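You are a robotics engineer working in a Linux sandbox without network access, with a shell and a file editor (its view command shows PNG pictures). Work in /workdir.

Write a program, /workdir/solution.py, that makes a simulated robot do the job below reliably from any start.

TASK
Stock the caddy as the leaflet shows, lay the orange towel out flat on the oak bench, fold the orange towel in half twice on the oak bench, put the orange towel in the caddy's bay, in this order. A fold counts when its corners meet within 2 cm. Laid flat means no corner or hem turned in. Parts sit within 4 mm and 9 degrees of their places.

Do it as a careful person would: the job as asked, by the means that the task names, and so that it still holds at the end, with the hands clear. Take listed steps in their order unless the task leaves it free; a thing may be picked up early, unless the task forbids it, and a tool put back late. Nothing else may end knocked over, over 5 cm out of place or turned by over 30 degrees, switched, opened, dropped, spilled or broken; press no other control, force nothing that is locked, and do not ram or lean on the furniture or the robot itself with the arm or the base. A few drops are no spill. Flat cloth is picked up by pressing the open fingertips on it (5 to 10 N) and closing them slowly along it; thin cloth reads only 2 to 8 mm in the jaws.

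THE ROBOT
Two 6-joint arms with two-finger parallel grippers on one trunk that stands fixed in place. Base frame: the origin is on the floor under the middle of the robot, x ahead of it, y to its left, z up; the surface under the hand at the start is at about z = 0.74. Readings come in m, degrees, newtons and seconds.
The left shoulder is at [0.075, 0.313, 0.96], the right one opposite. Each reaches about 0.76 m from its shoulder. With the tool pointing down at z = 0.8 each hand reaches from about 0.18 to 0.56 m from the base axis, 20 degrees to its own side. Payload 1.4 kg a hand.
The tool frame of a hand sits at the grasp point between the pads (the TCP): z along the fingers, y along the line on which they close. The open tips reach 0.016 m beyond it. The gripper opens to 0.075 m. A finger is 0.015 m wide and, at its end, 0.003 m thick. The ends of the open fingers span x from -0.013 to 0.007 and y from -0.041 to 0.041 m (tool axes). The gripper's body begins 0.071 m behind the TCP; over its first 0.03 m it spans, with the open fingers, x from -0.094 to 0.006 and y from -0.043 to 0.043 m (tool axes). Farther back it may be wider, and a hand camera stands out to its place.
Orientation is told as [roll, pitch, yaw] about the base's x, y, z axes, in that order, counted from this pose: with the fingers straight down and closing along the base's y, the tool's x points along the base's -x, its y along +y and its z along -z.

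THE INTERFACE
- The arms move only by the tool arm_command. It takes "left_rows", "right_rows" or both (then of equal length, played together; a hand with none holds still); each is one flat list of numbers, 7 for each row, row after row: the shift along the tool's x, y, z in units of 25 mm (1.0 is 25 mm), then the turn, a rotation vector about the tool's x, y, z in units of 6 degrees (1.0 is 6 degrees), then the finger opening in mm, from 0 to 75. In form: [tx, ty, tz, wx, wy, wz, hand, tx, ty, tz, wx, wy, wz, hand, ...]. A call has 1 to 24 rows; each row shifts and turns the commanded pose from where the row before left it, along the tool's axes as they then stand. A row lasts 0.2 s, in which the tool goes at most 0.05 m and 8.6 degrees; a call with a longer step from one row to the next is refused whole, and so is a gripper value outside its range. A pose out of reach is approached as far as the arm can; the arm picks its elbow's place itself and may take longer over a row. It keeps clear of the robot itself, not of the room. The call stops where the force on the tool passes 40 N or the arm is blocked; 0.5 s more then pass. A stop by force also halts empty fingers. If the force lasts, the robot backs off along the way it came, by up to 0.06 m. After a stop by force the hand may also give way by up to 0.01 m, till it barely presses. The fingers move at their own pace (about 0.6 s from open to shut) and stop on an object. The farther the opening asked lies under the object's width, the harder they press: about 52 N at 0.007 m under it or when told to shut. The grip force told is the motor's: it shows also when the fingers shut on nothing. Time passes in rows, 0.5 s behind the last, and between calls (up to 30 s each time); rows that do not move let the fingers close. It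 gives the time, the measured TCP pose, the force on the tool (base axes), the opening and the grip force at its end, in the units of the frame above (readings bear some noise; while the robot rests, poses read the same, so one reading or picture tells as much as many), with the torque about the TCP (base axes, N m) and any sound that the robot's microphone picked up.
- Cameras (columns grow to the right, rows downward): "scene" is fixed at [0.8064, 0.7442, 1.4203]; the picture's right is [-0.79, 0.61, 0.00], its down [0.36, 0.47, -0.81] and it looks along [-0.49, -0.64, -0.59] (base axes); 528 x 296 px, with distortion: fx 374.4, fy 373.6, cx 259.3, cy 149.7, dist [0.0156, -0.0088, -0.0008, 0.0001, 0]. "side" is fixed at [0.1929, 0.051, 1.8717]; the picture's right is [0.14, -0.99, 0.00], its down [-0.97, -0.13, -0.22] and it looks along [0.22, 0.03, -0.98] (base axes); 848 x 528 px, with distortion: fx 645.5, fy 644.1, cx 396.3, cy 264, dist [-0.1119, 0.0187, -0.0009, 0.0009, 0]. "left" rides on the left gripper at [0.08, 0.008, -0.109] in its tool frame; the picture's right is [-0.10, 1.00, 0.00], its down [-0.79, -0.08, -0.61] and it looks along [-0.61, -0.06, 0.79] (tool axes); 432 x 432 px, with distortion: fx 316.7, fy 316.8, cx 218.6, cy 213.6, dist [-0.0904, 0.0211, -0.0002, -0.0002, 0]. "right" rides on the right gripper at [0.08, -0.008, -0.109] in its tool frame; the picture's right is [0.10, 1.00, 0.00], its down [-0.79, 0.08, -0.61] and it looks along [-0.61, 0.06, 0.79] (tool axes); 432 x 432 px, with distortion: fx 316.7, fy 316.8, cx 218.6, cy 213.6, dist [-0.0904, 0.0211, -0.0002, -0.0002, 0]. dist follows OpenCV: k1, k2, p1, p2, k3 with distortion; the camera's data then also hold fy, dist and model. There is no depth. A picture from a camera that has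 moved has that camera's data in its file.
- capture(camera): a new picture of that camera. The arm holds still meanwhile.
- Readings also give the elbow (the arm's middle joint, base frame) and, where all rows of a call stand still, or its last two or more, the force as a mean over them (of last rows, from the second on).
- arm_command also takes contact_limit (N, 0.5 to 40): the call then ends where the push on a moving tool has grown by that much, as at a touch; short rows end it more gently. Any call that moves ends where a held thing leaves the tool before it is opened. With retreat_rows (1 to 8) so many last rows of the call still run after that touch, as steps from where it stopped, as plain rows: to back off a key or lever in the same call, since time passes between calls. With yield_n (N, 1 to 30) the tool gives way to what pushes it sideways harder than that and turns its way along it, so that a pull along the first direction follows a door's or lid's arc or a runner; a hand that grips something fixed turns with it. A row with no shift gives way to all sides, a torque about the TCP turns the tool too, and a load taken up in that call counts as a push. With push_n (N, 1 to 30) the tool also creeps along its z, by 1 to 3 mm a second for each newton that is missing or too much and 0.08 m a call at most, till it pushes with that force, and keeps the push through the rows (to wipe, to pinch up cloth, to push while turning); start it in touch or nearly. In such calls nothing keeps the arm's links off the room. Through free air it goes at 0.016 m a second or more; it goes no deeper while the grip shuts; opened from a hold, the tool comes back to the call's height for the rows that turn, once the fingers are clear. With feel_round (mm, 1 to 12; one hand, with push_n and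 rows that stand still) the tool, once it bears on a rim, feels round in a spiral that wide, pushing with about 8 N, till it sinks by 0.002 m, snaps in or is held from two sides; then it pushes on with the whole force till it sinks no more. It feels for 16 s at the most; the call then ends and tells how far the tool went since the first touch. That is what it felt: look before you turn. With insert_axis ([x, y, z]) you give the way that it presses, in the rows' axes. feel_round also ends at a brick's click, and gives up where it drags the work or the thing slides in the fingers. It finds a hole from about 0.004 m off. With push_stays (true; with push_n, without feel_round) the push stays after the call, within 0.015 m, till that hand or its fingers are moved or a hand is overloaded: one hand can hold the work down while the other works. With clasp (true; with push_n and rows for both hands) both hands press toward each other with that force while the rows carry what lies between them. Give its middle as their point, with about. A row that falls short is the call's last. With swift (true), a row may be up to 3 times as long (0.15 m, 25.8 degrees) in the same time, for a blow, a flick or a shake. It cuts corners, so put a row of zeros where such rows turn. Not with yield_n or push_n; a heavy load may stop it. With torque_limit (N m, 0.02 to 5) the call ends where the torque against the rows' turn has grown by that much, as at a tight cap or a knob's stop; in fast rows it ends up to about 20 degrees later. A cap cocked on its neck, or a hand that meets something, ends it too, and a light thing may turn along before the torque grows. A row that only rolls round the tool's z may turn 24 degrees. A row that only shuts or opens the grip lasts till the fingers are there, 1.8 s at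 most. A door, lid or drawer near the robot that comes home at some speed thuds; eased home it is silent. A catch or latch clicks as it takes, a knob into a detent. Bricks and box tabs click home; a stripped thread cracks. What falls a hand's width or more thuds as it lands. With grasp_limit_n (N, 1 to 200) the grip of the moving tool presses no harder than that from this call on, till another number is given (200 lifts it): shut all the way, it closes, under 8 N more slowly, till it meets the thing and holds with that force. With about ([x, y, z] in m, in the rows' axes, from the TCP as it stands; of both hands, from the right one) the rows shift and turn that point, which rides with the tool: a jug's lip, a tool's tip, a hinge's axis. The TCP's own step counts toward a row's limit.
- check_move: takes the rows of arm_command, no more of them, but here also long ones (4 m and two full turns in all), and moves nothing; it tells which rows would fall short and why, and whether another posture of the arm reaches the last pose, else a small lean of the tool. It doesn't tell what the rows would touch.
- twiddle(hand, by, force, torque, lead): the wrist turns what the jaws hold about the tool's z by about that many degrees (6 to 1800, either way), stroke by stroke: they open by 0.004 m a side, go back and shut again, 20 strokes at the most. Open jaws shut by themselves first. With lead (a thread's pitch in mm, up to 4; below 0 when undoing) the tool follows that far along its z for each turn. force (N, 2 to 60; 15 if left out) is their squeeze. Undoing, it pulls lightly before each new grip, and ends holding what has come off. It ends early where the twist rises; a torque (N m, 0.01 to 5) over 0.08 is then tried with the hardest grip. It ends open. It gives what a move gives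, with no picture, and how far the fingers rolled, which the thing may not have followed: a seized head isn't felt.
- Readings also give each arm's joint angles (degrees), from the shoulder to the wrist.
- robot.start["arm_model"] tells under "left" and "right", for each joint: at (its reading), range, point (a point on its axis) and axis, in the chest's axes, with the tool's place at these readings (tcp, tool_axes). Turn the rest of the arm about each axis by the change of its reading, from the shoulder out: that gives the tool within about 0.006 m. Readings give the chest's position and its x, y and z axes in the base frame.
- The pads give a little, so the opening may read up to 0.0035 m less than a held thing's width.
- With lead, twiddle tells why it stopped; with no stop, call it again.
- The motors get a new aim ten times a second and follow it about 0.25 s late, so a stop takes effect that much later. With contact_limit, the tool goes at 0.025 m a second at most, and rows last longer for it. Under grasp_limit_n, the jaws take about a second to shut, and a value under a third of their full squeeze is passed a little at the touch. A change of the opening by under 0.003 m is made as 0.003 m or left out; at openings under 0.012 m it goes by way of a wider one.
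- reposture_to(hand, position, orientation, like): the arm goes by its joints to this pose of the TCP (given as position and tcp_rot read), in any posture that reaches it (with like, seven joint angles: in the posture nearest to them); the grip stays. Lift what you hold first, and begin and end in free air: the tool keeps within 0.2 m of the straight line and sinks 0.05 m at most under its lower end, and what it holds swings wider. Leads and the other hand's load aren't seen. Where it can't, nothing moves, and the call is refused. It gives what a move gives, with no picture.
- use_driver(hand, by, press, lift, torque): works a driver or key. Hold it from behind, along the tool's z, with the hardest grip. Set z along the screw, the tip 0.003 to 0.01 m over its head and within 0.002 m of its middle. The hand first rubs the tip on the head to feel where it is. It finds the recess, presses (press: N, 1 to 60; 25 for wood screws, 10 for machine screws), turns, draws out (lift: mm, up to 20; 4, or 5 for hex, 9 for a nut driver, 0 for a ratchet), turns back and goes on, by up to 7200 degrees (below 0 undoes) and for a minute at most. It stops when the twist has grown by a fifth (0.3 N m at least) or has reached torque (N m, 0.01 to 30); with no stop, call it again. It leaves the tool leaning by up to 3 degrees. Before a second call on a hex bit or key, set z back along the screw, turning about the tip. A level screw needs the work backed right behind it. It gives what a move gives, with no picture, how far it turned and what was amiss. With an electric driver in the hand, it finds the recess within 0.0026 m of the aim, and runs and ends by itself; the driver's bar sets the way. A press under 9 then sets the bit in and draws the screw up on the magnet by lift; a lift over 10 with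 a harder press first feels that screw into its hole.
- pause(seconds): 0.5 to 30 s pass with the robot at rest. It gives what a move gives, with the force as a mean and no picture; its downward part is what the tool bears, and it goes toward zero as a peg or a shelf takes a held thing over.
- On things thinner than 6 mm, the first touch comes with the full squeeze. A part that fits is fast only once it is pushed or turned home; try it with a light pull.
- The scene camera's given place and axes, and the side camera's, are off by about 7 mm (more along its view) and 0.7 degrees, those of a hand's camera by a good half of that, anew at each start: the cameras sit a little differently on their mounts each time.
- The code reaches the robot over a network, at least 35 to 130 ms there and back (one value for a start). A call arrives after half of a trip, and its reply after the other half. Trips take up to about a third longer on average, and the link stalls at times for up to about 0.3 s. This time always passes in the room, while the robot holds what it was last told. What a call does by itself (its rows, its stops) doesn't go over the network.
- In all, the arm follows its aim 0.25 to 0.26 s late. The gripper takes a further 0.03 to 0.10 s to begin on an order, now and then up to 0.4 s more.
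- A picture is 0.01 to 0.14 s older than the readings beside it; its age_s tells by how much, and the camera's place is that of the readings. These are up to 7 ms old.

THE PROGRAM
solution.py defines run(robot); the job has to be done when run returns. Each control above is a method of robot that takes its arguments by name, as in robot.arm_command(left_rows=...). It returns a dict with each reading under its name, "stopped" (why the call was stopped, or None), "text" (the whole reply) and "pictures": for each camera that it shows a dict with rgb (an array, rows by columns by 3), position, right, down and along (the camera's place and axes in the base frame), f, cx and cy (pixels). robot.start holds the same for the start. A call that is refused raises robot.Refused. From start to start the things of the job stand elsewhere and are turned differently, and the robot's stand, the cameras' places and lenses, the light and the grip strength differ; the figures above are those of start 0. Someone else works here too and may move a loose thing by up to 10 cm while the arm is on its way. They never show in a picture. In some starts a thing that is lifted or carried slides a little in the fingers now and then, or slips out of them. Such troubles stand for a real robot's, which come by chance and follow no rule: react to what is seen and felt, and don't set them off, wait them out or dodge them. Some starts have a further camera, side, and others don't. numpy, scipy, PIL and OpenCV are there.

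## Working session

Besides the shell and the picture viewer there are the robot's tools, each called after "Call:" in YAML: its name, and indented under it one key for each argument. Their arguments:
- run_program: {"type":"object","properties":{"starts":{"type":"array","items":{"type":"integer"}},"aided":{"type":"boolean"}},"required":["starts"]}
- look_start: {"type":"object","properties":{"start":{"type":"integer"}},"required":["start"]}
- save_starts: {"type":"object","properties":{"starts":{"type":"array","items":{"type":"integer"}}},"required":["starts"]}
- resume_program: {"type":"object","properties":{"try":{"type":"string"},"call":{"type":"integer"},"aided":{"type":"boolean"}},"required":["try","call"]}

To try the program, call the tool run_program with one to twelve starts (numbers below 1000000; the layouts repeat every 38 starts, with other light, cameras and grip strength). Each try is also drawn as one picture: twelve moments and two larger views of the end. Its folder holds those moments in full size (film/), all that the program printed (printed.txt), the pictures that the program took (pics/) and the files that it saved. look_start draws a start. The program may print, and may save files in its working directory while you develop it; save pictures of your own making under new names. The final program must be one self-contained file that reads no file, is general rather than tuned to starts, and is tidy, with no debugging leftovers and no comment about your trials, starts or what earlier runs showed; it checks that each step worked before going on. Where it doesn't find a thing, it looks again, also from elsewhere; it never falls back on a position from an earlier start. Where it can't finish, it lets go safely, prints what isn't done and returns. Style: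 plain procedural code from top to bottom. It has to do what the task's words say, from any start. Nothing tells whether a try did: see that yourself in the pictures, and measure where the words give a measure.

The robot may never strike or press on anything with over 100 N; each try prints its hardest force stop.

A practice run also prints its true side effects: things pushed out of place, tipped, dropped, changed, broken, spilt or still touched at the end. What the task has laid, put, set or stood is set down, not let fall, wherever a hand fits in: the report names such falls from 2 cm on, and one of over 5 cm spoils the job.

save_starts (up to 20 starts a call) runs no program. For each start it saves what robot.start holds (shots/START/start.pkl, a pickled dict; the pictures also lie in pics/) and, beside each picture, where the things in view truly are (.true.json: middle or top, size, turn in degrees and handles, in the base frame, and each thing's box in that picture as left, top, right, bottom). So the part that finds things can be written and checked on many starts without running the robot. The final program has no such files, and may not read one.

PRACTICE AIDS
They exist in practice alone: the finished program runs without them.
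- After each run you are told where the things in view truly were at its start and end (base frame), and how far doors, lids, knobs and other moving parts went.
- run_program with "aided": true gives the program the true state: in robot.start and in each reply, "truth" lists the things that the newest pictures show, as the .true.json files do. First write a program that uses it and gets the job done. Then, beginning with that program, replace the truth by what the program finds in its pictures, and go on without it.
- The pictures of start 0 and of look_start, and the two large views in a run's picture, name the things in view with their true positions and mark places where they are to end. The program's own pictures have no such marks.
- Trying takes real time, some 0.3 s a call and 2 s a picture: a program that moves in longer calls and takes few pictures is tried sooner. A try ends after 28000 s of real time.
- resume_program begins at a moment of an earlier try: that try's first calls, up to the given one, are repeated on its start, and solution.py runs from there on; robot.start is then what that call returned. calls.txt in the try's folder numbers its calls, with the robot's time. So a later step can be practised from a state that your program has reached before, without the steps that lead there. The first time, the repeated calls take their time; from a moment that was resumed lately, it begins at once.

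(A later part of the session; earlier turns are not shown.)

```bash
cd /workdir; sed -n '/^def plan_stowing/,$p' src/towel.py; cat src/survey.py
```

```text
def plan_stowing(cloth):
    """The right hand's way with the folded towel: the holds from its hems up, those on the ramp, and the way that the hems face now and then."""
    (options, outward), along, plans = hem_options(cloth), bearing(state["things"]["caddy"]["axes"][:, 0]), []
    for merit, hold in options:
        lifted = [shifted(hold, height * UP - back * outward) * [1, 1, 1, 1, 1, 0] for back, height in ((0.03, 0.08), (0.05, 0.17))]
        merit, aside = min(merit, 2 * ease("right", lifted[-1]) + 4), (hold[:3] - box_of(cloth).mean(0)) @ cross(UP, outward)
        for quarter in range(4):
            way = heading(along + 90 * quarter)
            turn = wrap(bearing(way) - bearing(outward))
            if abs(turn) < 120 and merit + GOOD > max((plan[0] for plan in plans), default=-math.inf):
                least, ramp = ramp_into_bay(hold, turn, way, aside)
                plans.append((merit + least - 0.01 * abs(turn) - 2 * (quarter % 2), [hold] + lifted, ramp, way))
    merit, holds, ramp, way = max(plans, key=lambda plan: plan[0])
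    log('stow', round(merit, 1), holds[0].round(3), way.round(2), ramp[-1].round(3), [step[4] for step in ramp])  #dev
    return holds, ramp, outward, way


def over_supplies(start, end):
    """The stations on which the hanging towel passes over the supplies that stand between these two holds."""
    line = np.linspace(start[:2], end[:2], 20)
    tops = [CADDY_FLOOR + HEIGHTS[name] for name in SUPPLIES if np.linalg.norm(line - hole_of(name)[:2], axis=1).min() < 0.125]
    return [station({"right": np.array([*point, max(tops) + HANGING, start[3], start[4], 0])}, (0, -15, 15, -30, 30, -50, 50)) for point in line[[0, 10, 19]]] if tops else []


def stow(cloth, misses):
    """The right hand carries the twice folded towel into the caddy's bay. False if it doesn't catch all the layers."""
    (hold, *lifted), ramp, outward, way = plan_stowing(cloth)
    least = PINCHES[2]["least"]
    park("left")
    if not pinch_hem({"right": hold}, -outward, dict(PINCHES[4], least=PINCHES[4]["least"] - 0.002 * max(0, misses - 1))):
        return False
    snap('3pinched', ('scene',))  #dev
    done = carry([{"right": step} for step in lifted], least)
    snap('3up', ('scene',)); look('right')  #dev
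    done = done and carry(over_supplies(lifted[-1], ramp[0]) + [{"right": ramp[0]}], least, 0.02)
    if done and carry([{"right": step} for step in ramp[1:]], least, 0.01):
        snap('3down', ('scene',)); look('right')  #dev
        release({"right": way}, PINCHES[4]["opening"])
        note_towel(bay_middle(), way, (SIDE / 4, SIDE / 4))
        state["hems"] = way
    else:
        put_down(["right"])
    return True


def see_stowed():
    """The towel as the right hand sees it in the bay, or None."""
    park("left")
    state["grip"]["right"] = 75.0
    views = [look_at("right", bay_middle(), turn, tilt, 0.33) for turn, tilt in ((0, -15), (-50, -10), (50, -10))]
    return cloth_map([view for view in views if view], bay_middle(), CADDY_FLOOR + 2 * PLY) if any(views) else None


def in_bay(cloth):
    reach = np.abs(((cloth["outline"] - bay_middle()) @ state["things"]["caddy"]["axes"])[:, :2]).max(0)
    log('bay', (reach - BAY_HALF).round(3))  #dev
    return (reach < BAY_HALF + 0.006).all()


def is_strip(cloth):
    """Whether the towel shows as folded in half, corner on corner."""
    return shows_as(cloth, (0.144, SIDE - 0.017), (0.168, SIDE + 0.022)) and not creased(cloth, 0.026)


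def is_packet(cloth):
    """Whether the towel shows as folded in half twice, corner on corner."""
    return shows_as(cloth, 0.135, 0.185) and not creased(cloth, 0.034)


# ---------------------------------------------------------------- finding things

STEPS = [("yellow", "white", "red", "blue"), ("pink", "purple", "green")]
SUPPLIES = STEPS[0] + STEPS[1]
# Places (x, y to the hand's own side, z, yaw to that side, tilt) from which the two hands look over the bench.
OUTLOOKS = [(0.27, 0.34, 0.98, 5, 0), (0.43, 0.33, 0.98, 0, 10), (0.42, 0.16, 0.97, -15, 10), (0.27, 0.17, 0.99, -25, -5)]
MORE_OUTLOOKS = [(0.25, 0.42, 0.98, 30, 0), (0.4, 0.44, 0.98, 15, 15), (0.33, 0.25, 0.98, -60, -10), (0.33, 0.3, 0.98, 60, -10)]


def hole_of(name, caddy=None):
    caddy = caddy or state["things"]["caddy"]
    return caddy["at"] + caddy["axes"] @ [RINGS[name][0], RINGS[name][1], 0]


def level_at(point):
    """The height of what a thing stands on there."""
    for name, half, level in (("tray", TRAY_HALF, TRAY_FLOOR), ("caddy", CADDY_HALF, CADDY_FLOOR)):
        thing = state["things"].get(name)
        if thing and (np.abs((point - thing["at"]) @ thing["axes"])[:2] < half).all():
            return level
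    return BENCH_Z if "tray" in state["things"] else TRAY_FLOOR


def is_ring(view, thing):
    """Whether what looks like this supply is only its ring on the caddy."""
    if "caddy" not in state["things"]:
        return False
    spots = on_level(view, project(view, thing["at"] + UP * np.array([[0.02], [0.04], [0.06]])), CADDY_TOP)
    return np.linalg.norm(spots - hole_of(thing["name"]), axis=1).min() < 0.035


def spot(view, name, slack=0.3, anywhere=True):
    """The caddy or a standing supply as this view shows it: where it was known to be, else anywhere."""
    others = [thing for thing in state["things"].values() if thing["name"] in PROFILES]
    known, seen = state["things"].get(name), None
    if known and name == "caddy":
        seen = fit_thing(view, known, freedom(0.01, 0.003 * slack, slack, 3), others, (9, 6, 3, 2.5, 2))
        seen = seen if seen and seen["match"] > 0.55 and len(seen["edges"][0]) >= 40 else None
    elif known:
        seen = fit_thing(view, known, freedom(0.01, 0.002 * slack, slack, 0), others)
        seen = seen if seen and seen["match"] > 0.5 and seen["whole"] > 0.2 and fill_of(view, seen) > 0.25 else None
    if seen or not anywhere:
        return seen
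    if name == "caddy":
        return find_caddy(view, others, slack)
    seen = find_standing(view, name, level_at(known["at"]) if known else TRAY_FLOOR, others, slack)
    if seen and abs(level_at(seen["at"]) - seen["at"][2]) > 0.0015 and slack < 1:
        seen = find_standing(view, name, level_at(seen["at"]), others, slack)
    return seen if seen and not is_ring(view, seen) and abs(seen["at"][1]) < 0.6 else None


def upright(seen):
    """The thing as it must truly stand: level, on what is under it."""
    name = seen["name"]
    return {"name": name, "at": np.array([*seen["at"][:2], CADDY_TOP if name == "caddy" else level_at(seen["at"])]),
            "axes": rot(UP * math.radians(bearing(seen["axes"][:, 0]))) if name == "caddy" else np.eye(3)}


def record(view, seen, within=0.005):
    """Keeps a sighting for the calibration. A thing seen away from its known place has been moved."""
    known = state["things"].get(seen["name"])
    if known is None or np.linalg.norm((known["at"] - seen["at"])[:2]) > within or abs(wrap(bearing(known["axes"][:, 0]) - bearing(seen["axes"][:, 0]))) > 300 * within:
        known = state["things"][seen["name"]] = upright(seen)
    state["sightings"].append({"view": {key: view[key] for key in ("hand", "joints", "K")} if "light" not in view else view["light"], "thing": known, "edges": seen["edges"]})
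    view["light"] = state["sightings"][-1]["view"]
    place_stocked()


def place_stocked():
    for name in state["stocked"]:
        state["things"][name] = {"name": name, "at": hole_of(name) - (CADDY_TOP - CADDY_FLOOR) * UP, "axes": np.eye(3), "sunk to": CADDY_TOP}


def update(view):
    """Notes where things stand that this view shows away from their known places."""
    for name in ("caddy",) + SUPPLIES:
        known = state["things"].get(name)
        if name in state["stocked"] or any(held and held["name"] == name for held in state["held"].values()):
            continue
        seen = spot(view, name)
        if not seen or seen["match"] < 0.62 or seen["whole"] < 0.3:
            continue
        if known is None or np.linalg.norm((seen["at"] - known["at"])[:2]) > max(0.012, 0.12 * np.linalg.norm(seen["at"] - view["t"]) ** 2):
            log('UPDATE', name, truth_of(seen), known and np.round(known['at'], 3))  #dev
            record(view, seen)


def look_over(outlooks):
    """Both hands look from these places, together."""
    pictures = []
    for x, y, z, yaw, tilt in outlooks:
        goals = {hand: read_joints(hand, np.array([x, side * y, z]), tool_axes(side * yaw, tilt)) for hand, side in (("left", 1), ("right", -1))}
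        count = max(len(by_joints(hand, joints_now(hand), goal, 0.04)) for hand, goal in goals.items())
        command({hand: list(np.linspace(joints_now(hand), goal, count + 1)[1:]) for hand, goal in goals.items()})
        pictures += [look(hand) for hand in goals]
    return pictures


def first_sightings(views):
    """Finds each thing where most of the views agree that it is, before the arms are calibrated."""
    state["sightings"] = []
    for name in ("caddy",) + SUPPLIES:
        state["things"].pop(name, None)
        found = [(view, seen) for view in views for seen in [spot(view, name, state["slack"])] if seen]
        groups = [[(view, seen) for view, seen in found if np.linalg.norm((seen["at"] - middle["at"])[:2]) < 0.015 * state["slack"]] for _, middle in found]
        for view, seen in max(groups, key=lambda group: sum(seen["whole"] for _, seen in group), default=[]):
            record(view, seen, 1.0)
    calibrate()
    for view in views:
        place_view(view)


def survey():
    """Looks the bench over, finds everything and calibrates the arms. False if it finds no caddy or no supply."""
    views = look_over(OUTLOOKS)
    for hand in OTHER:
        state["gains"][hand] = oak_gains([view["rgb"] for view in views if view["hand"] == hand])
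    for view in views:
        balance(view, state["gains"][view["hand"]])
    for outlook in [None] + MORE_OUTLOOKS:
        views += look_over([outlook]) if outlook else []
        for hand in OTHER:
            tips = find_fingertips([view for view in views if view["hand"] == hand])
            if tips is not None:
                state["tips"][hand] = tips
        calibrate()
        for view in views:
            place_view(view)
        first_sightings(views)
        if len(state["tips"]) == 2 and "caddy" in state["things"] and sum(name in state["things"] for name in SUPPLIES) >= 5:
            break
    if "caddy" not in state["things"] or not any(name in state["things"] for name in SUPPLIES):
        return False
    note_fixtures(views)
    state["slack"], state["berth"] = 1.5, 0.045
    park("right")
    middle = np.median([state["things"][name]["at"] for name in SUPPLIES if name in state["things"]], axis=0) + 0.04 * UP
    views += [look_at("left", middle, *way) for way in ((-70, 0, 0.33), (0, 0, 0.3), (70, 0, 0.33), (0, 30, 0.36))]
    park("left")
    rings = np.mean([hole_of(name) for name in SUPPLIES], axis=0)
    views += [look_at("right", rings, *way) for way in ((-65, 0, 0.25), (0, 35, 0.27), (65, 0, 0.25), (0, 0, 0.24))]
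    park("right")
    views = [view for view in views if view]
    for hand in OTHER:
        tips = find_fingertips([view for view in views if view["hand"] == hand])
        state["tips"][hand] = state["tips"][hand] if tips is None else tips
    first_sightings(views)
    note_fixtures(views)
    state["sightings"] = []
    for name in SUPPLIES:
        if name in state["things"]:
            state["things"][name] = upright(state["things"][name])
    for view in views:
        for name in ("caddy",) + SUPPLIES:
            seen = spot(view, name, 0.5, False)
            if seen:
                record(view, seen, 0.015)
    calibrate()
    for view in views:
        place_view(view)
    note_fixtures(views)
    state["berth"] = 0.025
    return True


def note_fixtures(views):
    """Finds the leaflet, the tray, the bench's front edge and the heap of the towel."""
    supplies = [state["things"][name]["at"] for name in SUPPLIES if name in state["things"]]
    for name, thing in (("leaflet", find_leaflet(views)), ("tray", find_tray(views, np.median(supplies, axis=0)))):
        if thing:
            state["things"][name] = dict(thing, name=name)
    state["front"] = find_front_edge(views)
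    state["left end"] = find_left_end(views, state["front"])
    note_heap(views)


def towel_mask(views):
    orange = ndimage.binary_opening(share_of(views, "orange", MAP_POINTS + 0.003 * UP)[0] > 0.4, iterations=2)
    labels, count = ndimage.label(ndimage.binary_closing(orange, iterations=2))
    return ndimage.binary_fill_holes(labels == 1 + np.argmax(np.bincount(labels.ravel())[1:])) if count else None


def note_heap(views):
    mask = towel_mask(views)
    if mask is not None:
        (x, y), size, turn = cv2.minAreaRect((MAP_POINTS[mask][:, :2] * 1000).astype(np.float32))
        state["things"]["towel"] = {"name": "towel", "at": np.array([x / 1000, y / 1000, BENCH_Z]), "axes": rot(UP * math.radians(turn)),
                                    "half": np.array(size) / 2000, "top": BENCH_Z + 0.055}


def begin(robot):
    state.clear()
    state.update(robot=robot, reply=robot.start, things={}, sightings=[], tips={}, mount={}, slack=4.0, berth=0.06,
                 unknowns={hand: np.zeros(UNKNOWNS) for hand in OTHER}, gains={hand: np.ones(3) for hand in OTHER},
                 way={hand: np.zeros(6) for hand in OTHER}, loose={hand: np.zeros(6) for hand in OTHER}, touches={hand: [] for hand in OTHER},
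                 stocked=[], grip={hand: 75.0 for hand in OTHER}, held={hand: None for hand in OTHER})
    state["aim"] = {hand: read_pose(hand) for hand in OTHER}
    for hand, (p, R) in state["aim"].items():
        camera = view_of(robot.start["pictures"][hand])
        state["mount"][hand] = (camera["t"] - p) @ R, R.T @ camera["R"]
```

```bash
cd /workdir; cat src/stock.py
```

```text
# ---------------------------------------------------------------- stocking the caddy

# Heights above its foot at which each supply may be gripped, the best first.
GRIP_HEIGHTS = {"yellow": (0.058, 0.066, 0.073), "white": (0.066, 0.076, 0.084), "red": (0.056, 0.064), "blue": (0.072, 0.082),
                "pink": (0.048, 0.056), "purple": (0.044, 0.054), "green": (0.044, 0.052, 0.058)}
GRIP_WIDTHS = {"yellow": 0.024, "white": 0.032, "red": 0.05, "blue": 0.036, "pink": 0.021, "purple": 0.027, "green": 0.052}
SOFT_GRIP = 25
TILTS = (-20, -10, 0, 10, 20, 30, 40, 50, 56, 61)


def standing(name, foot):
    return {"name": name, "at": np.array(foot, float), "axes": np.eye(3)}


def in_tool(thing, pose):
    return dict(thing, at=(thing["at"] - pose[0]) @ pose[1], axes=pose[1].T @ thing["axes"])


def in_room(held, pose):
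    return dict(held, at=pose[0] + pose[1] @ held["at"], axes=pose[1] @ held["axes"])


def open_for(name, spare):
    return min(0.075, 2 * max(r for _, r in ENVELOPES[name]) + spare)


def best_approach(hand, name, foot, tilt, height, spare, strain=0):
    """The best way for the hand to come to, or leave, the supply standing at foot: merit, pose, and the way back."""
    best, opening = (-1e9, None, None), open_for(name, spare)
    for turn in sorted(range(-105, 106, 15), key=abs):
        yaw = bearing(foot - ARM_BASE[hand]) + turn
        pose = foot + UP * height, tool_axes(yaw, tilt)
        reach = within_reach(hand, pose) + strain
        if reach < 0 or 12 + 4 - 0.03 * abs(turn) < best[0]:
            continue
        gap = clearance(hand, pose, opening, None, (name,))
        for back in (unit(UP - pose[1][:, 2]), UP, -pose[1][:, 2]):
            if 1000 * min(gap, 0.012) + 4 - 0.03 * abs(turn) <= best[0]:
                break
            way_gap = min(clearance(hand, (pose[0] + d * back, pose[1]), opening, None, (name,)) for d in (0.025, 0.05, 0.08))
            way_reach = min(reach, *(within_reach(hand, (pose[0] + way, pose[1])) + strain for way in (0.08 * back, 0.035 * UP)))
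            merit = 1000 * min(gap, way_gap, 0.012) + 0.5 * min(way_reach, 8) - 0.03 * abs(turn)
            if way_reach >= 0 and merit > best[0]:
                best = merit, pose, back
    return best


def plan_grip(hand, name, source, target, strain=0):
    """The tilt and height of grip that suit both ends of a carry: merit, and the approaches at both ends."""
    best = -1e9, None, None
    for tilt in TILTS:
        for rank, height in enumerate(GRIP_HEIGHTS[name]):
            body = gripper_balls(round(1000 * GRIP_WIDTHS[name]))[1]
            own_gap = (gap_to_supply(standing(name, np.zeros(3)), UP * height + body[:, :3] @ tool_axes(0, tilt).T) - body[:, 3]).min()
            eye = UP * height + tool_axes(0, tilt) @ state["mount"][hand][0]
            foot_out_of_sight = tilt - math.degrees(math.atan2(-eye[0] - GRIP_WIDTHS[name] / 2, eye[2] + 0.01)) + 10
            cost = 1.0 * rank + 0.04 * abs(tilt - 15) + 500 * max(0.0, 0.008 - own_gap) + 0.3 * max(0.0, foot_out_of_sight) * (hand == "right")
            if own_gap < 0.002 or 16 - cost < best[0]:
                continue
            there = best_approach(hand, name, target, tilt, height, 0.012, strain)
            here = best_approach(hand, name, source, tilt, height, 0.02, strain) if there[0] - cost > best[0] else there
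            if min(here[0], there[0]) - cost > best[0]:
                best = min(here[0], there[0]) - cost, here[1:], there[1:]
                log_plan = (tilt, height, round(here[0], 1), round(there[0], 1), round(own_gap, 4))  #dev
    log('plan', hand, name, round(best[0], 1), log_plan if best[1] else None)  #dev
    return best


def handover_spots(name):
    """Free places on the bench that both hands reach, the best first."""
    points = MAP_POINTS[::5, ::5].reshape(-1, 3)
    room = np.minimum(gaps(points + 0.005 * UP, ("bench", name)), 2 * (points[:, 0] - state["front"]))
    left, right = (np.linalg.norm((points - ARM_BASE[hand])[:, :2], axis=1) for hand in OTHER)
    merit = np.minimum(room, 0.09) - 0.6 * np.maximum(left - 0.45, 0) - 0.6 * np.maximum(right - 0.42, 0) - np.maximum(0.3 - right, 0) - np.maximum(0.3 - points[:, 0], 0)
    spots = []
    for k in np.argsort(-np.where(room > 0.035, merit, -9))[:200]:
        if room[k] > 0.035 and all(np.linalg.norm(points[k] - other) > 0.07 for other in spots):
            spots.append(points[k])
    return spots[:5]


def see_held(hand, view):
    """Measures how the supply sits in the fingers, where it may have slid down; False if it isn't seen there."""
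    held, (p, R) = state["held"][hand], view["tool"]
    expected, best = in_room(held, view["tool"]), None
    log('carried', held["name"], truth_of(expected), 'tool', np.round(np.degrees(rotvec(expected['axes']))[:2]), round(width_now(hand) * 1000, 1))  #dev
    pivot = cross(R[:, 1], expected["at"] - p)
    ways = np.array([[*(0.0007 * R[:, 0]), 0, 0, 0], [*(0.0007 * R[:, 2]), 0, 0, 0], [*(0.0007 * R[:, 1]), 0, 0, 0],
                     [*(0.008 * pivot), *(0.008 * R[:, 1])], [0, 0, 0, *(0.008 * unit(cross(R[:, 1], expected["axes"][:, 2])))]])
    others = list(state["things"].values())
    for drop in np.arange(0, 0.025, 0.004):
        seen = fit_thing(view, dict(expected, at=expected["at"] - drop * expected["axes"][:, 2]), np.vstack([ways, [*(-0.002 * (drop > 0) * UP), 0, 0, 0]]), others, (5, 3, 2.5))
        merit = seen["match"] - 0.15 * (drop > 0) if seen else 0.0
        if merit > (best[0] if best else 0.3):
            best = merit, seen
    log('held', hand, held["name"], None if best is None else (round(best[1]["match"], 2), np.round((best[1]["at"] - expected["at"]) * 1000, 1)), truth_of(best[1]) if best else '')  #dev
    if best:
        state["held"][hand] = in_tool(dict(held, at=best[1]["at"], axes=best[1]["axes"]), view["tool"])
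    return bool(best)


def holding(hand):
    return state["held"][hand] is not None and width_now(hand) > 0.4 * GRIP_WIDTHS[state["held"][hand]["name"]]


def look_closely(hand, name, R):
    """Looks at a supply from the side that the axes R come from. Gives it as seen, or forgets it."""
    known = state["things"][name]
    middle = known["at"] + 0.6 * HEIGHTS[name] * UP
    turn = wrap(bearing(R[:, 1]) - 90 - bearing(middle - ARM_BASE[hand]))
    for way in ((turn, min(20.0, math.degrees(math.asin(-R[2, 0]))), 0.24), (turn / 2, 5, 0.33), (-50 if turn > 0 else 50, 5, 0.3)):
        view = look_at(hand, middle, *way)
        seen = view and spot(view, name)
        log('pick', name, truth_of(seen) if seen else None)  #dev
        if seen:
            record(view, seen, 0.012)
            update(view)
            return seen
    del state["things"][name]
    return None


def pick(hand, name, approach):
    """Takes the supply up; False if it wasn't where it had been, or wasn't caught."""
    (p, R), back = approach
    was = state["things"][name]["at"]
    state["grip"][hand] = 1000 * open_for(name, 0.02)
    seen = look_closely(hand, name, R)
    if not seen or np.linalg.norm((seen["at"] - was)[:2]) > 0.012:
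        return False
    goal = seen["at"] + p - was, R
    if clearance(hand, goal, open_for(name, 0.02), None, (name,)) < 0:
        return False
    travel(hand, (goal[0] + 0.08 * back, R))
    view = look(hand)
    again = spot(view, name)
    if again and np.linalg.norm((again["at"] - seen["at"])[:2]) > 0.012:
        record(view, again)
        return False
    log('again', name, truth_of(again) if again else None)  #dev
    if again and again["whole"] > 0.6 * seen["whole"]:
        seen, goal = again, (again["at"] + p - was, R)
    slide(hand, goal, 0.016)
    settle(hand, goal[0], 0.0025)
    pose = tool_now(hand)
    set_grip([hand], 0.0, grasp_limit_n=SOFT_GRIP if name == "red" else 200)
    held = in_tool(standing(name, seen["at"]), pose)
    held["at"][1] = 0.0
    if name == "red":
        held["shown to"] = 0.027
    state["held"][hand] = held
    log('gripped', name, width_now(hand))  #dev
    del state["things"][name]
    if holding(hand):
        slide(hand, (tool_now(hand)[0] + 0.03 * UP, R), 0.01)
        if holding(hand):
            see_held(hand, look(hand))
            return True
    state["held"][hand], state["things"][name] = None, standing(name, seen["at"])
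    set_grip([hand], open_for(name, 0.02))
    slide(hand, (goal[0] + 0.08 * back, R))
    return False


def carrying_pose(hand, foot, R):
    """The pose near the axes R at which the held supply stands upright with its foot there."""
    held = state["held"][hand]
    axis = R @ held["axes"][:, 2]
    R = rot(unit(cross(axis, UP)) * math.acos(min(1.0, axis[2]))) @ R
    return foot - R @ held["at"], R


def foot_now(hand):
    return in_room(state["held"][hand], tool_now(hand))["at"]


def let_go(hand, back):
    """Opens the fingers round the supply and draws the hand back."""
    thing = in_room(state["held"][hand], tool_now(hand))
    set_grip([hand], min(0.075, width_now(hand) + 0.006))
    set_grip([hand], open_for(thing["name"], 0.012))
    state["held"][hand] = None
    state["things"][thing["name"]] = upright(thing)
    p, R = tool_now(hand)
    command({hand: straight(hand, (p, R), (p + 0.02 * back, R), 0.007) + straight(hand, (p + 0.02 * back, R), (p + 0.08 * back, R), 0.02)})


def lower(hand, level):
    """Lowers the held supply in small steps till it rests, near that level; False if it meets nothing."""
    owed = 0.0
    while holding(hand) and foot_now(hand)[2] > level - 0.012:
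        step = 0.0025 if foot_now(hand)[2] < level + 0.01 else 0.004
        owed = max(0.0, 0.9 * owed + step + nudge(hand, step)[2])
        if owed > (0.0035 if foot_now(hand)[2] < level + 0.009 else 0.009):
            if abs(foot_now(hand)[2] - level) < 0.009:
                state["touches"][hand].append((joints_now(hand), state["held"][hand]["at"], level))
            return holding(hand)
    return False


def set_down(hand, foot, approach):
    """Stands the held supply on the bench."""
    (_, R), back = approach
    name = state["held"][hand]["name"]
    travel(hand, carrying_pose(hand, foot + 0.03 * UP, R))
    if not holding(hand):
        return False
    see_held(hand, look(hand))
    slide(hand, carrying_pose(hand, foot + 0.011 * UP, R), 0.005)
    lower(hand, foot[2])
    if not holding(hand):
        return False
    log('down', name, np.round((foot_now(hand) - foot) * 1000, 1))  #dev
    let_go(hand, back)
    calibrate(2)
    view = look(hand)
    seen = spot(view, name)
    log('stood', name, truth_of(seen) if seen else None)  #dev
    if seen:
        record(view, seen, 0.0)
    else:
        del state["things"][name]
    return bool(seen)


def steer_in(hand, hole):
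    """Steers the held supply's foot down into the hole in small steps; False if it comes to rest on the rim."""
    owed = 0.0
    for count in range(24):
        off = hole - foot_now(hand)
        if off[2] > 0.006 or owed > 0.0045 or not holding(hand):
            break
        aside = np.clip(off * [1, 1, 0], -0.003, 0.003) * (off[2] < 0.001 and owed < 0.003)
        step = 0.0005 if -0.0055 < off[2] < -0.002 and np.linalg.norm(aside) > 0.0009 and count < 12 else 0.0028
        went = nudge(hand, step, aside)
        owed = max(0.0, 0.9 * owed + step + went[2]) * (off[2] > -0.006)
    log('in', np.round((foot_now(hand) - hole) * 1000, 1), count)  #dev
    return holding(hand) and foot_now(hand)[2] < hole[2] - 0.005


def feel_in(hand, hole):
    """Feels round on the rim with the held supply till it sinks into the hole."""
    play({hand: [STILL + [state["grip"][hand]]]}, push_n=4, feel_round=6, insert_axis=[float(x) for x in -state["aim"][hand][1][2]])
    log('feel', np.round((foot_now(hand) - hole) * 1000, 1), state['reply'][hand + '_contact_force'], state['reply']['stopped'], extra())  #dev
    relax(hand)
    return holding(hand) and foot_now(hand)[2] < hole[2] - 0.005


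def sight_hole(hand, on_rim):
    """Looks at the held supply and its ring; gives where the ring is, or None. A supply that rests on the rim has a known height."""
    view, name = look(hand), state["held"][hand]["name"]
    if not on_rim:
        see_held(hand, view)
    carried = state["things"][name] = in_room(state["held"][hand], view["tool"])
    caddy = spot(view, "caddy")
    del state["things"][name]
    log('hover', name, truth_of(caddy) if caddy else None)  #dev
    if not caddy:
        return None
    record(view, caddy, 0.008)
    hole = hole_of(name, caddy)
    rise = hole[2] - carried["at"][2]
    if on_rim and abs(rise) < 0.005:
        sight = carried["at"] - view["t"]
        state["held"][hand] = in_tool(dict(carried, at=carried["at"] + sight * rise / min(sight[2], -0.1)), view["tool"])
        log('rim', name, round(rise * 1000, 1), np.round((foot_now(hand) - hole) * 1000, 1), true_miss(name))  #dev
    return hole


def insert(hand, approach):
    """Stands the held supply in its ring."""
    (_, R), back = approach
    name = state["held"][hand]["name"]
    planned = hole_of(name)
    travel(hand, carrying_pose(hand, planned + 0.024 * UP, R))
    hole = sight_hole(hand, False) if holding(hand) else None
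    if hole is None and holding(hand):
        view = look_at(hand, planned, 0, 15, 0.33)
        caddy = view and spot(view, "caddy")
        if caddy:
            record(view, caddy, 0.008)
        elif not look_for("caddy"):
            return False
        hole = hole_of(name)
        if np.linalg.norm(hole - planned) < 0.012:
            travel(hand, carrying_pose(hand, hole + 0.024 * UP, R))
    if not holding(hand) or np.linalg.norm(hole - planned) > 0.012:
        return False
    for _ in range(4):
        slide(hand, carrying_pose(hand, hole + 0.012 * UP, R), 0.004)
        if steer_in(hand, hole) or not holding(hand):
            break
        seen = sight_hole(hand, True)
        hole = hole if seen is None else seen
        if np.linalg.norm((foot_now(hand) - hole)[:2]) < 0.005 and feel_in(hand, hole):
            break
        slide(hand, carrying_pose(hand, hole + 0.022 * UP, R), 0.008)
        seen = sight_hole(hand, False)
        hole = hole if seen is None else seen
    else:
        return False
    lower(hand, CADDY_FLOOR)
    log('floor', name, np.round((foot_now(hand) - hole) * 1000, 1))  #dev
    if not holding(hand):
        return False
    let_go(hand, back)
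    state["stocked"].append(name)
    calibrate(2)
    place_stocked()
    return is_stocked(hand, name)


def is_stocked(hand, name):
    """Checks that the supply stands in its ring."""
    for turn in (None, 0, 50):
        view = look(hand) if turn is None else look_at(hand, hole_of(name) + 0.02 * UP, turn, 10, 0.27)
        seen = view and spot(view, name, 0.3, False)
        log('left in', name, true_miss(name), seen and (round(seen['match'], 2), round(seen['whole'], 2), np.round((seen["at"] - hole_of(name)) * 1000, 1)))  #dev
        if seen and np.linalg.norm((seen["at"] - hole_of(name))[:2]) < 0.006:
            return True
    state["stocked"].remove(name)
    del state["things"][name]
    return False


def look_for(name):
    """Looks for the caddy or a standing supply over the bench."""
    for outlooks in (OUTLOOKS, MORE_OUTLOOKS):
        for hand in OTHER:
            park(OTHER[hand])
            side = np.sign(ARM_BASE[hand][1])
            for x, y, z, yaw, tilt in outlooks:
                travel(hand, (np.array([x, side * y, z]), tool_axes(side * yaw, tilt)))
                view = look(hand)
                seen = spot(view, name, 0.5)
                if seen:
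                    log('found', name, truth_of(seen))  #dev
                    record(view, seen)
                    return True
    return False


def approach_holding(hand, foot):
    """The best way to bring the supply to foot, gripped as it is."""
    held = state["held"][hand]
    tilt = math.degrees(math.asin(np.clip(-held["axes"][0, 2], -1, 1)))
    return max((best_approach(hand, held["name"], foot, tilt, -held["at"] @ held["axes"][:, 2], 0.012, strain) for strain in (0, 3)), key=lambda way: way[0])


def put_aside(hand):
    """Stands the held supply on a free place of the bench."""
    name = state["held"][hand]["name"]
    ways = [(approach_holding(hand, place), place) for place in handover_spots(name)]
    (merit, *approach), place = max(ways, key=lambda way: way[0][0], default=((-1e9,), None))
    return merit > 0 and set_down(hand, place, approach)


def plan_handover(name, at, hole):
    """A place on the bench to which the left hand can bring the supply and from which the right can stock it."""
    best = -3, None, None, None
    for strain in (0, 3, 6):
        for place in handover_spots(name):
            merit, here, there = plan_grip("left", name, at, place, strain)
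            if merit > max(0, best[0] + strain / 2):
                merit = min(merit, plan_grip("right", name, place, hole, strain)[0])
            if merit > max(0, best[0] + strain / 2):
                best = merit - strain / 2, place, here, there
            if best[0] > 4:
                return best[1:]
    return best[1:]


def stock(name):
    """Brings one supply into its ring, by way of the bench where the right hand doesn't reach it well."""
    handed_over = False
    for _ in range(8):
        if name not in state["things"] and not look_for(name):
            return False
        at, hole = state["things"][name]["at"], hole_of(name) - 0.022 * UP
        must, merit = handed_over or at[1] < -0.2, -1e9
        for strain in (0, 4) if must else (0,) * int(np.linalg.norm((at - ARM_BASE["right"])[:2]) < 0.53):
            if merit < 4:
                merit, here, there = plan_grip("right", name, at, hole, strain)
        if merit > (0 if must else 4):
            park("left")
            if pick("right", name, here):
                for _ in range(3):
                    if insert("right", there):
                        return True
                    if not holding("right"):
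                        break
                    merit, *there = approach_holding("right", hole_of(name) - 0.022 * UP)
                    if merit < 2:
                        break
        else:
            park("right")
            place, here, there = plan_handover(name, at, hole)
            if place is None:
                return False
            handed_over = pick("left", name, here) and set_down("left", place, there)
        for hand in OTHER:
            if holding(hand):
                log('ASIDE', name, hand)  #dev
                put_aside(hand)
            if holding(hand):
                return False
            if state["held"][hand]:
                log('LOST', name, hand, state['reply']['text'][:300])  #dev
                state["held"][hand] = None
                set_grip([hand], 0.075)
    return False
```

```bash
cd /workdir; cat t75.py; python t75.py 041 | cut -c1-260 | head -40; cat src/kin.py
```

```text
import sys,re,glob,collections
for run in sys.argv[1:]:
  for f in sorted(glob.glob('runs/%s_start*/log.txt'%run)):
    st='stock'; out=collections.OrderedDict()
    for l in open(f):
        w=l.split()
        if len(w)<3: continue
        if w[2] in('pair','fold1','fold2','stow','shove','draw','open','tray','unfold','trim'): st=w[2]
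        if w[2]=='TOWEL' and w[3] in('pinched','hung','taut','lain','opened','seen','1pinched','2pinched','3pinched','over','low','down'): st=st.split('>')[0]+'>'+w[3]
        if 'out of reach' in l:
            m=re.search(r'move (\w) (\d+) (t?)\s*\[(.*?)\] \[(.*?)\]',l); why=re.search(r'\(row \d+: (.*?);',l).group(1)
            why='body' if 'body' in why else 'other' if 'other' in why else why[:7]
            rows=re.findall(r'row (\d+):',l)
            out.setdefault((st,why),[]).append('%s%s/%s:%d'%(m.group(1),rows[0],m.group(2),max(abs(float(x)) for x in m.group(5).split())) if m else '?')
    print(f[5:17],' ; '.join('%s %s %s'%(k[0],k[1],','.join(v[:4])+('…%d'%len(v) if len(v)>4 else '')) for k,v in out.items()))
041_start190 pair other r18/24:86,r8/17:46,r20/23:34,r1/9:34
041_start191 stock body r2/7:67,r1/7:69,r1/7:69,r1/7:68…15
041_start192 
041_start193 fold1>opened body l7/9:5,r7/9:2,l1/8:16,r1/8:26
041_start198 pair body ?,l1/14:16,r1/14:15,l1/14:16…25 ; fold1>opened body l1/9:54,r1/9:44,l5/9:12,r5/9:10…6 ; open body l1/5:8,r1/5:13,l1/5:8,r1/5:13…8
041_start199 pair body ?,l1/17:14,r1/17:22,l1/17:14…9 ; pair>opened body l1/8:46,r1/8:56,l4/5:3,r4/5:1 ; open body l1/8:10,r1/8:20,l1/8:10,r1/8:20…6
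041_start203 
041_start206 pair>pinched joint 4 l10/36:17,r10/36:27,l1/3:6,r1/3:26…6 ; pair>hung joint 4 l1/3:4,r1/3:24
041_start208 pair body l1/9:9,r1/9:12,l1/9:10,r1/9:12…15 ; pair other r18/28:98,r1/21:98,l1/10:0,r1/10:3…6
041_start210 
041_start212 stock joint 4 r8/54:184 ; pair other r24/28:59,r8/13:28
041_start214 pair>pinched joint 4 l4/35:109,r4/35:56,l1/9:94,r1/9:50…6 ; pair body l1/10:12,r1/10:16,l1/10:12,r1/10:16…8
import functools
import math
import numpy as np
import cv2
from scipy.spatial.transform import Rotation
from scipy import ndimage

# ---------------------------------------------------------------- geometry of the robot

BENCH_Z = 0.74
UP = np.array([0.0, 0.0, 1.0])
TOOL_DOWN = np.diag([-1.0, 1.0, -1.0])
ARM_BASE = {"left": np.array([0.06, 0.3, 0.96]), "right": np.array([0.06, -0.3, 0.96])}
OTHER = {"left": "right", "right": "left"}
SHOULDER_OUT, UPPER_ARM, FOREARM, FOREARM_BEND = 0.02, 0.264, 0.2523, 13.76
WRIST_LINK, WRIST_TO_TCP = 0.0736, np.array([0.044, 0.0, 0.1667])
JOINT_LOW = np.array([-140.0, -80.0, 37.0, -86.0, 10.0, -113.0])
JOINT_HIGH = np.array([140.0, 110.0, 165.0, 86.0, 170.0, 113.0])


def unit(v):
    v = np.asarray(v, float)
    return v / (np.linalg.norm(v) + 1e-12)


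def cross(a, b):
    return np.array([a[1] * b[2] - a[2] * b[1], a[2] * b[0] - a[0] * b[2], a[0] * b[1] - a[1] * b[0]])


def rot(vector):
    return cv2.Rodrigues(np.asarray(vector, float))[0]


def rotvec(matrix):
    return Rotation.from_matrix(matrix).as_rotvec()


def wrap(degrees):
    return (degrees + 180.0) % 360.0 - 180.0


def heading(degrees):
    return np.array([math.cos(math.radians(degrees)), math.sin(math.radians(degrees)), 0.0])


def bearing(v):
    return math.degrees(math.atan2(v[1], v[0]))


def tool_axes(yaw, tilt=0.0, lean=0.0):
    """Fingers down, swung forward by tilt and to the left by lean, the whole turned by yaw."""
    return rot([0, 0, math.radians(yaw)]) @ rot([0, -math.radians(tilt), 0]) @ rot([math.radians(lean), 0, 0]) @ TOOL_DOWN


def joints_for(hand, p, R):
    """Joint angles (degrees) that put the TCP at p, R; the elbow is straight where the arm is too short."""
    wrist = p - R @ WRIST_TO_TCP - ARM_BASE[hand]
    swing = bearing(wrist)
    out, side = heading(swing), heading(swing + 90)
    z = R[:, 2]
    pitch = math.degrees(math.atan2(z @ out, z[2])) % 360.0
    link = math.sin(math.radians(pitch)) * out + math.cos(math.radians(pitch)) * UP
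    hinge = cross(link, side)
    roll = math.degrees(math.atan2(R[:, 1] @ hinge, -R[:, 0] @ hinge))
    end = wrist - WRIST_LINK * link - SHOULDER_OUT * out
    d = math.hypot(end @ out, end[2])
    bend = math.acos(min(1.0, max(-1.0, (d * d - UPPER_ARM ** 2 - FOREARM ** 2) / (2 * UPPER_ARM * FOREARM))))
    shoulder = math.degrees(math.atan2(end @ out, end[2])
                            - math.atan2(FOREARM * math.sin(bend), UPPER_ARM + FOREARM * math.cos(bend)))
    elbow = math.degrees(bend) + FOREARM_BEND
    return np.array([swing, shoulder, elbow, wrap(pitch - shoulder - elbow),
                     90.0 + math.degrees(math.asin(np.clip(z @ side, -1, 1))), roll])


def joint_margin(q):
    """Degrees that the tightest joint has left; below zero the pose is out of reach."""
    return float(min((q - JOINT_LOW).min(), (JOINT_HIGH - q).min()))


def pose_for(hand, q):
    """TCP position and axes at these joint angles."""
    out, side = heading(q[0]), heading(q[0] + 90)

    def direction(angle):
        return math.sin(math.radians(angle)) * out + math.cos(math.radians(angle)) * UP

    link = direction(q[1] + q[2] + q[3])
    wrist = (ARM_BASE[hand] + SHOULDER_OUT * out + UPPER_ARM * direction(q[1])
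             + FOREARM * direction(q[1] + q[2] - FOREARM_BEND) + WRIST_LINK * link)
    hinge = cross(link, side)
    z = math.cos(math.radians(q[4] - 90)) * link + math.sin(math.radians(q[4] - 90)) * side
    across = cross(hinge, z)
    c, s = math.cos(math.radians(q[5])), math.sin(math.radians(q[5]))
    x, y = -c * hinge + s * across, s * hinge + c * across
    R = np.column_stack([x, y, z])
    return wrist + R @ WRIST_TO_TCP, R
```

```bash
cd /workdir; cat t55.py; cat t56.py; sed -n '/^def true_pose/,/^def /p;/^def read_joints/,/^def /p' src/cal.py; cat src/bench.py | sed -n 1,30p
```

```text
exec(open('t38.py').read().split('\nif __name__')[0])
exec(open('src/job.py').read())
import pickle
SL=[];OUT=[];VAR=dict(stroke=0.03,trims=0)
def snap(*a): pass
def mark(n): pass
def extra(): return ''
def keep(*a): pass
def log(*a):
    if a[0]=='station':
        if 'stow' in OUT[-1] and a[2]['r'][2]>.95: OUT.append(' stow:%d,%d,%d'%(a[2]['r'][2]*1000,*a[2]['r'][3:5]))
        SL.append(a[1])
        if a[1]<-2 and os.environ.get('V'): print('   ',OUT[-1],*a[1:])
    if a[0]=='fold1' and a[1]<0 and os.environ.get('V'): print('   ',a)
    if a[0] in('fold1',): OUT.append(' f1 %d'%round(a[1]))
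    if a[0]=='fold2': OUT.append(' f2 '+'/'.join('%d'%round(p[0]) for p in a[2]))
    if a[0]=='stow': OUT.append(' stow %d yaw%d t%d/%d way%d'%(round(a[1]),a[2][3],a[2][4],a[4][4],bearing(a[3]))+str([int(t) for t in a[5]]))
    if a[0]=='trim': OUT.append(' trim '+'/'.join('%d'%round(p[0]) for p in a[-1]))
    if a[0]=='closed' and a[6]: OUT.append(' sc%d'%a[6])
    if a[0]=='straddle': OUT.append(' straddle %d t%d'%(a[1],a[2][4]))
    if a[0]=='open strip': OUT.append(' os %d'%a[2])
    if a[0]=='unfold': OUT.append(' uf '+'/'.join('%d'%round(p[0]) for p in a[1]))
    if a[0]=='shove': OUT.append(' SHOVE'+a[1][0])
    if a[0]=='travel' and state['held']['right']: OUT.append(' lift%d'%(a[2]*100))
    if a[0]=='travel' and a[3]<-0.004: OUT.append(' TR%s%d'%(a[1],a[3]*1000))
    if a[0] in('IN THE WAY','PUT DOWN','PINCH FAILED','draw out'): OUT.append(' '+a[0])
def true_corners(): return ''
def fake(middle,ahead,half):
    span=np.arange(-0.32,0.32,FINE); P=np.stack(np.broadcast_arrays(middle[0]+span[:,None],middle[1]+span[None,:],CLOTH_Z),-1)
    m=((np.abs((P-middle)@ahead)<half[0]+.002)&(np.abs((P-middle)@cross(UP,ahead))<half[1]+.002)).astype(np.float32)
    g=globals(); old={k:g[k] for k in('project','sample','colour_mask','dark_lines')}
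    g.update(project=lambda *a:0,sample=lambda im,p:im,colour_mask=lambda *a:m,dark_lines=lambda v:m*0)
    c=cloth_map([{'clear':m*0+1}],middle); g.update(old); return c
class Robot:
    def __init__(s):
        s.pose={h:(np.array([.29,SIDES[h]*.39,.97]),tool_axes(0)) for h in OTHER}; s.w={h:.075 for h in OTHER}; s.t=0; s.shut=.004; s.calls=0
    def reply(s):
        r={'stopped':None,'time':s.t,'text':''}
        for h,(p,R) in s.pose.items():
            p=p+max(0,.7415-true_pose(h,joints_for(h,p,R))[0][2]+.016)*UP
            r.update({h+'_position':p,h+'_tcp_rot':Rotation.from_matrix(R@TOOL_DOWN.T).as_euler('xyz',degrees=True),h+'_grip_width':s.w[h],h+'_contact_force':[0,0,0]})
        return r
    def arm_command(s,grasp_limit_n=None,**k):
        assert len({len(v) for v in k.values()})==1
        for name,rows in k.items():
            h=name[:-5]; rows=np.reshape(rows,(-1,7)); assert len(rows)<=24 and np.isfinite(rows).all()
            for r in rows:
                assert np.linalg.norm(r[:3])<=2 and np.linalg.norm(r[3:6])*6<=8.6 and 0<=r[6]<=75,r
                p,R=s.pose[h]; s.pose[h]=p+R@r[:3]*.025,R@rot(np.radians(r[3:6]*6)); s.w[h]=max(s.shut,r[6]/1000)
        s.t+=len(rows)*.2+.7; s.calls+=1; return s.reply()
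LAG=LAG*0
look=lambda h:None
edge_shift=lambda *a:0
see_tray=lambda:True
def slide_tray(g): state['things']['tray']['at']=g
def layout(): return S
def part(name):
    for h in OTHER: park(h)
    OUT.append('%s/%d'%(name,round(min(SL))) if SL else name); SL.clear()
for S in map(int,sys.argv[1:]):
    setup(S); t0=time.time(); del state['things']['towel']; OUT.clear()
    R=state['robot']=Robot(); state.update(reply=R.reply(),loose={h:np.zeros(6) for h in OTHER},way={h:np.zeros(6) for h in OTHER},held={h:None for h in OTHER},grip={h:75. for h in OTHER}); state['aim']={h:read_pose(h) for h in OTHER}
    middle,ahead=make_room()
    OUT.append('%2d f%.2f (%.3f %5.2f %3d) r%d%s'%(S,state['front'],*middle[:2],bearing(ahead),1000*gaps(patch_points(middle,ahead),('bench','towel','leaflet')).min(),'T'*('tray home' in state)))
    c=fake(middle,ahead,(.155,.155)); note_towel(middle,ahead)
    for held in (None,ahead)*(not os.environ.get('Q')):
        holds,way=plan_laying(c,15,held,[],ahead,.05,.008); hang_and_lay(pinch(holds,.05,8,np.zeros(3),THINNEST),way,middle,ahead,.05); part(' lay%d'%bearing(way))
    OUT.append(' %d'%(1000*(slope_to(middle,-ahead)[0]-slope_to(middle,-ahead)[-1])[0]))
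    if not os.environ.get('Q'): fold_once(c,0); part('')
    left=cross(UP,ahead)
    c=fake(middle-.0775*ahead,ahead,(.0775,.155)); R.shut=.008
    note_towel(c['middle'],ahead,(.0775,.155))
    for h,w in (('right',-90),('left',180)):
        k,ways=corner_of(c,heading(w)); OUT.append(' lk%d'%(lookout(h,k-.008*ways.sum(0),0,-22,.21) is not None))
    cs={h:[corner_of(c,heading(w))[0]+.011*UP]*4 for h,w in (('right',-90),('left',180))}
    under,lie=fold_again(c,cs,0); part('')
    c=fake(middle-.0775*ahead-.0775*cross(UP,ahead),ahead,(.0775,.0775)); note_towel(c['middle'],ahead,(.0775,.0775))
    k,ways=corner_of(c,state['hems']); OUT.append(' lk%d'%(lookout('right',k-.008*ways.sum(0),0,-22,.21) is not None))
    trim(c,k-.01*ways[0]+.02*UP,k,lie,BENCH_Z,.002); part('')
    R.shut=.016
    m=hem_options(c)[0][0][0]; OUT.append(' hem%.0f'%m)
    if m<2: shove(c); c=fake(c['middle']+[0,.09,0],ahead,(.0775,.0775))
    stow(c,0); part('')
    c=fake(bay_middle(),state['hems'],(.0775,.0775)); R.shut=.008
    k,ways=corner_of(c,state['hems']); OUT.append(' lk%d'%(lookout('right',k-.008*ways.sum(0),0,-22,.21) is not None))
    trim(c,k-.01*ways[0]+.02*UP,k,lie,CADDY_FLOOR,.002); part('')
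    if os.environ.get('X'):
        R.shut=.004; open_strip(fake(middle-.0775*ahead,ahead,(.0775,.155)),middle,ahead); part(' open')
        draw_out(fake(bay_middle(),state['hems'],(.0775,.0775)),45,middle,.05,.008); part('')
    if S%4==0 and not os.environ.get('Q'):
        draw_out(c,45,middle,.05,.008); part(''); put_down(['left','right'])
    print(''.join(OUT),'%.0fs'%(time.time()-t0),flush=True)
import sys,re,glob,json,numpy as np
run=sys.argv[1]
for f in sorted(glob.glob('runs/%s_start*/log.txt'%run), key=lambda s:int(re.search(r'start(\d+)',s).group(1))):
    s=int(re.search(r'start(\d+)',f).group(1)); out=[]; last=None; stage=0
    for l in open(f):
        w=l.split()
        if len(w)<3 or not w[0].isdigit(): continue
        if w[2]=='TOWEL':
            c=np.array(json.loads(re.search(r'\[\[.*?\]\]',l).group(0)))[:,:2]; rest=l.split(']]')[1].split()
            D=np.linalg.norm(c[:,None]-c[None],axis=2)
            if w[3]=='seen':
                if stage==1: out.append('F1(%d,%d)'%tuple(sorted(D[np.triu_indices(4,1)])[:2]))
                elif stage==5: out.append('U(%d,%d)'%tuple(sorted(D[np.triu_indices(4,1)])[:2])+rest[0])
                elif stage==2: out.append('F2(%d)'%D.max())
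                elif stage==3: out.append('S(%d)'%(D.max()))
                elif stage==6: out.append('T(%d)'%D.max())
                elif stage==4: out.append('Sh(%d)'%(D.max()))
                else: out.append(rest[0])
                stage=0
            if w[3]=='end': out.append('END(%d)'%D.max()); stage=0
        elif w[2]=='fold1': stage=1
        elif w[2]=='fold2': stage=2
        elif w[2]=='shove': stage=4
        elif w[2]=='trim': stage=6
        elif w[2]=='STRIP': out.append('s[%d,%d]'%(float(w[3][1:-1]),float(w[4][:-1])))
        elif w[2]=='PACKET': out.append('p[%d%s]'%(float(w[3]),'' if w[-2]=='True' else '!'))
        elif w[2]=='holds' and stage==6: out.append('w%.1f'%(1000*float(w[-1])))
        elif w[2]=='unfold': stage=5
        elif w[2]=='open': out.append('OS')
        elif w[2] in('stow','straddle'): stage=3
        elif w[2]=='TEST' and w[3]!='shove': out.append('<%s %s>'%(w[3][0],w[4]))
        elif w[2]=='PINCH': out.append('x')
        elif w[2]=='THICK': out.append('th')
        elif w[2]=='IN': out.append('way')
        elif w[2]=='PUT': out.append('PD')
        elif w[2]=='draw': out.append('DO')
        elif w[2]=='MARK' and w[3] in('stocked','laid'): out.append('@'+w[0])
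        elif w[2]=='ROUND': out.append('|%s|'%('OK' if 'None' in l else 'no'))
    print(s,s%38,' '.join(out))
def true_pose(hand, q, unknowns=None):
    """Where the tool truly is at these joint readings."""
    u = state["unknowns"][hand] if unknowns is None else unknowns
    upper, fore, wrist = np.sin(np.radians([q[1], q[1] + q[2] - FOREARM_BEND, q[1] + q[2] + q[3]]))
    sag = [0.0032 * q[0] - 0.226 * u[4] + 0.031 * u[5], 0.93 + 0.29 * upper - 0.4 * fore, 0.5 * fore - 0.375, 0.4 + 0.55 * wrist, 0.0071 * (90 - q[4]), 0]
    p, R = pose_for(hand, q + sag + u[:6])
    R = R @ rot(UP * math.radians(u[6]))
    shift, tilt = base_error(hand, *u[3:6])
    p = p + shift + (R @ (u[7:10] + [-0.8, 0, -1.24]) + u[10:13] - 1.6 * heading(q[0])) / 1000.0
    return ARM_BASE[hand] + tilt @ (p - ARM_BASE[hand]), tilt @ R


def read_joints(hand, p, R):
def read_joints(hand, p, R):
    """The joint readings at which the tool truly stands at p, R."""
    aim, axes = p, R
    for _ in range(4):
        q = joints_for(hand, aim, axes)
        (got, got_axes), (plain, plain_axes) = true_pose(hand, q), pose_for(hand, q)
        aim, axes = p + plain - got, plain_axes @ got_axes.T @ R
    return joints_for(hand, aim, axes)


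def mount_of(hand, unknowns=None):


# ---------------------------------------------------------------- the bench, the tray and the leaflet

CELL = 0.004
MAP_X, MAP_Y = np.arange(0.12, 0.92, CELL), np.arange(-0.68, 0.68, CELL)
MAP_POINTS = np.stack(np.broadcast_arrays(MAP_X[:, None], MAP_Y[None, :], BENCH_Z), -1)
TRAY_HALF, TRAY_TOP = np.array([0.135, 0.08]), 0.753
LEAFLET_HALF, LEAFLET_TOP, LEAFLET_SLOPE = 0.21, 0.265, math.radians(63)


def share_of(views, colour, points):
    """For each point the share of views that show this colour there, and the number of views that show the point."""
    hits, seen = 0.0, 0.0
    for view in views:
        pixels = project(view, points)
        clear = sample(view["clear"], pixels) > 0.99
        hits, seen = hits + clear * sample(colour_mask(view, colour), pixels), seen + clear
    return hits / np.maximum(seen, 1), seen


def map_value(grid, points):
    return sample(grid.astype(np.float32), (np.asarray(points)[..., 1::-1] - [MAP_Y[0], MAP_X[0]]) / CELL)


def best_place(views, marks, xs, ys, yaws):
    """The level place and yaw at which marks, rows of (colour, own points, weight), best show their colours."""
    steps = np.array([xs[1] - xs[0], ys[1] - ys[0], yaws[1] - yaws[0]])
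    for _ in range(3):
        places = np.stack(np.meshgrid(xs, ys, yaws, indexing="ij"), -1).reshape(-1, 3)
```

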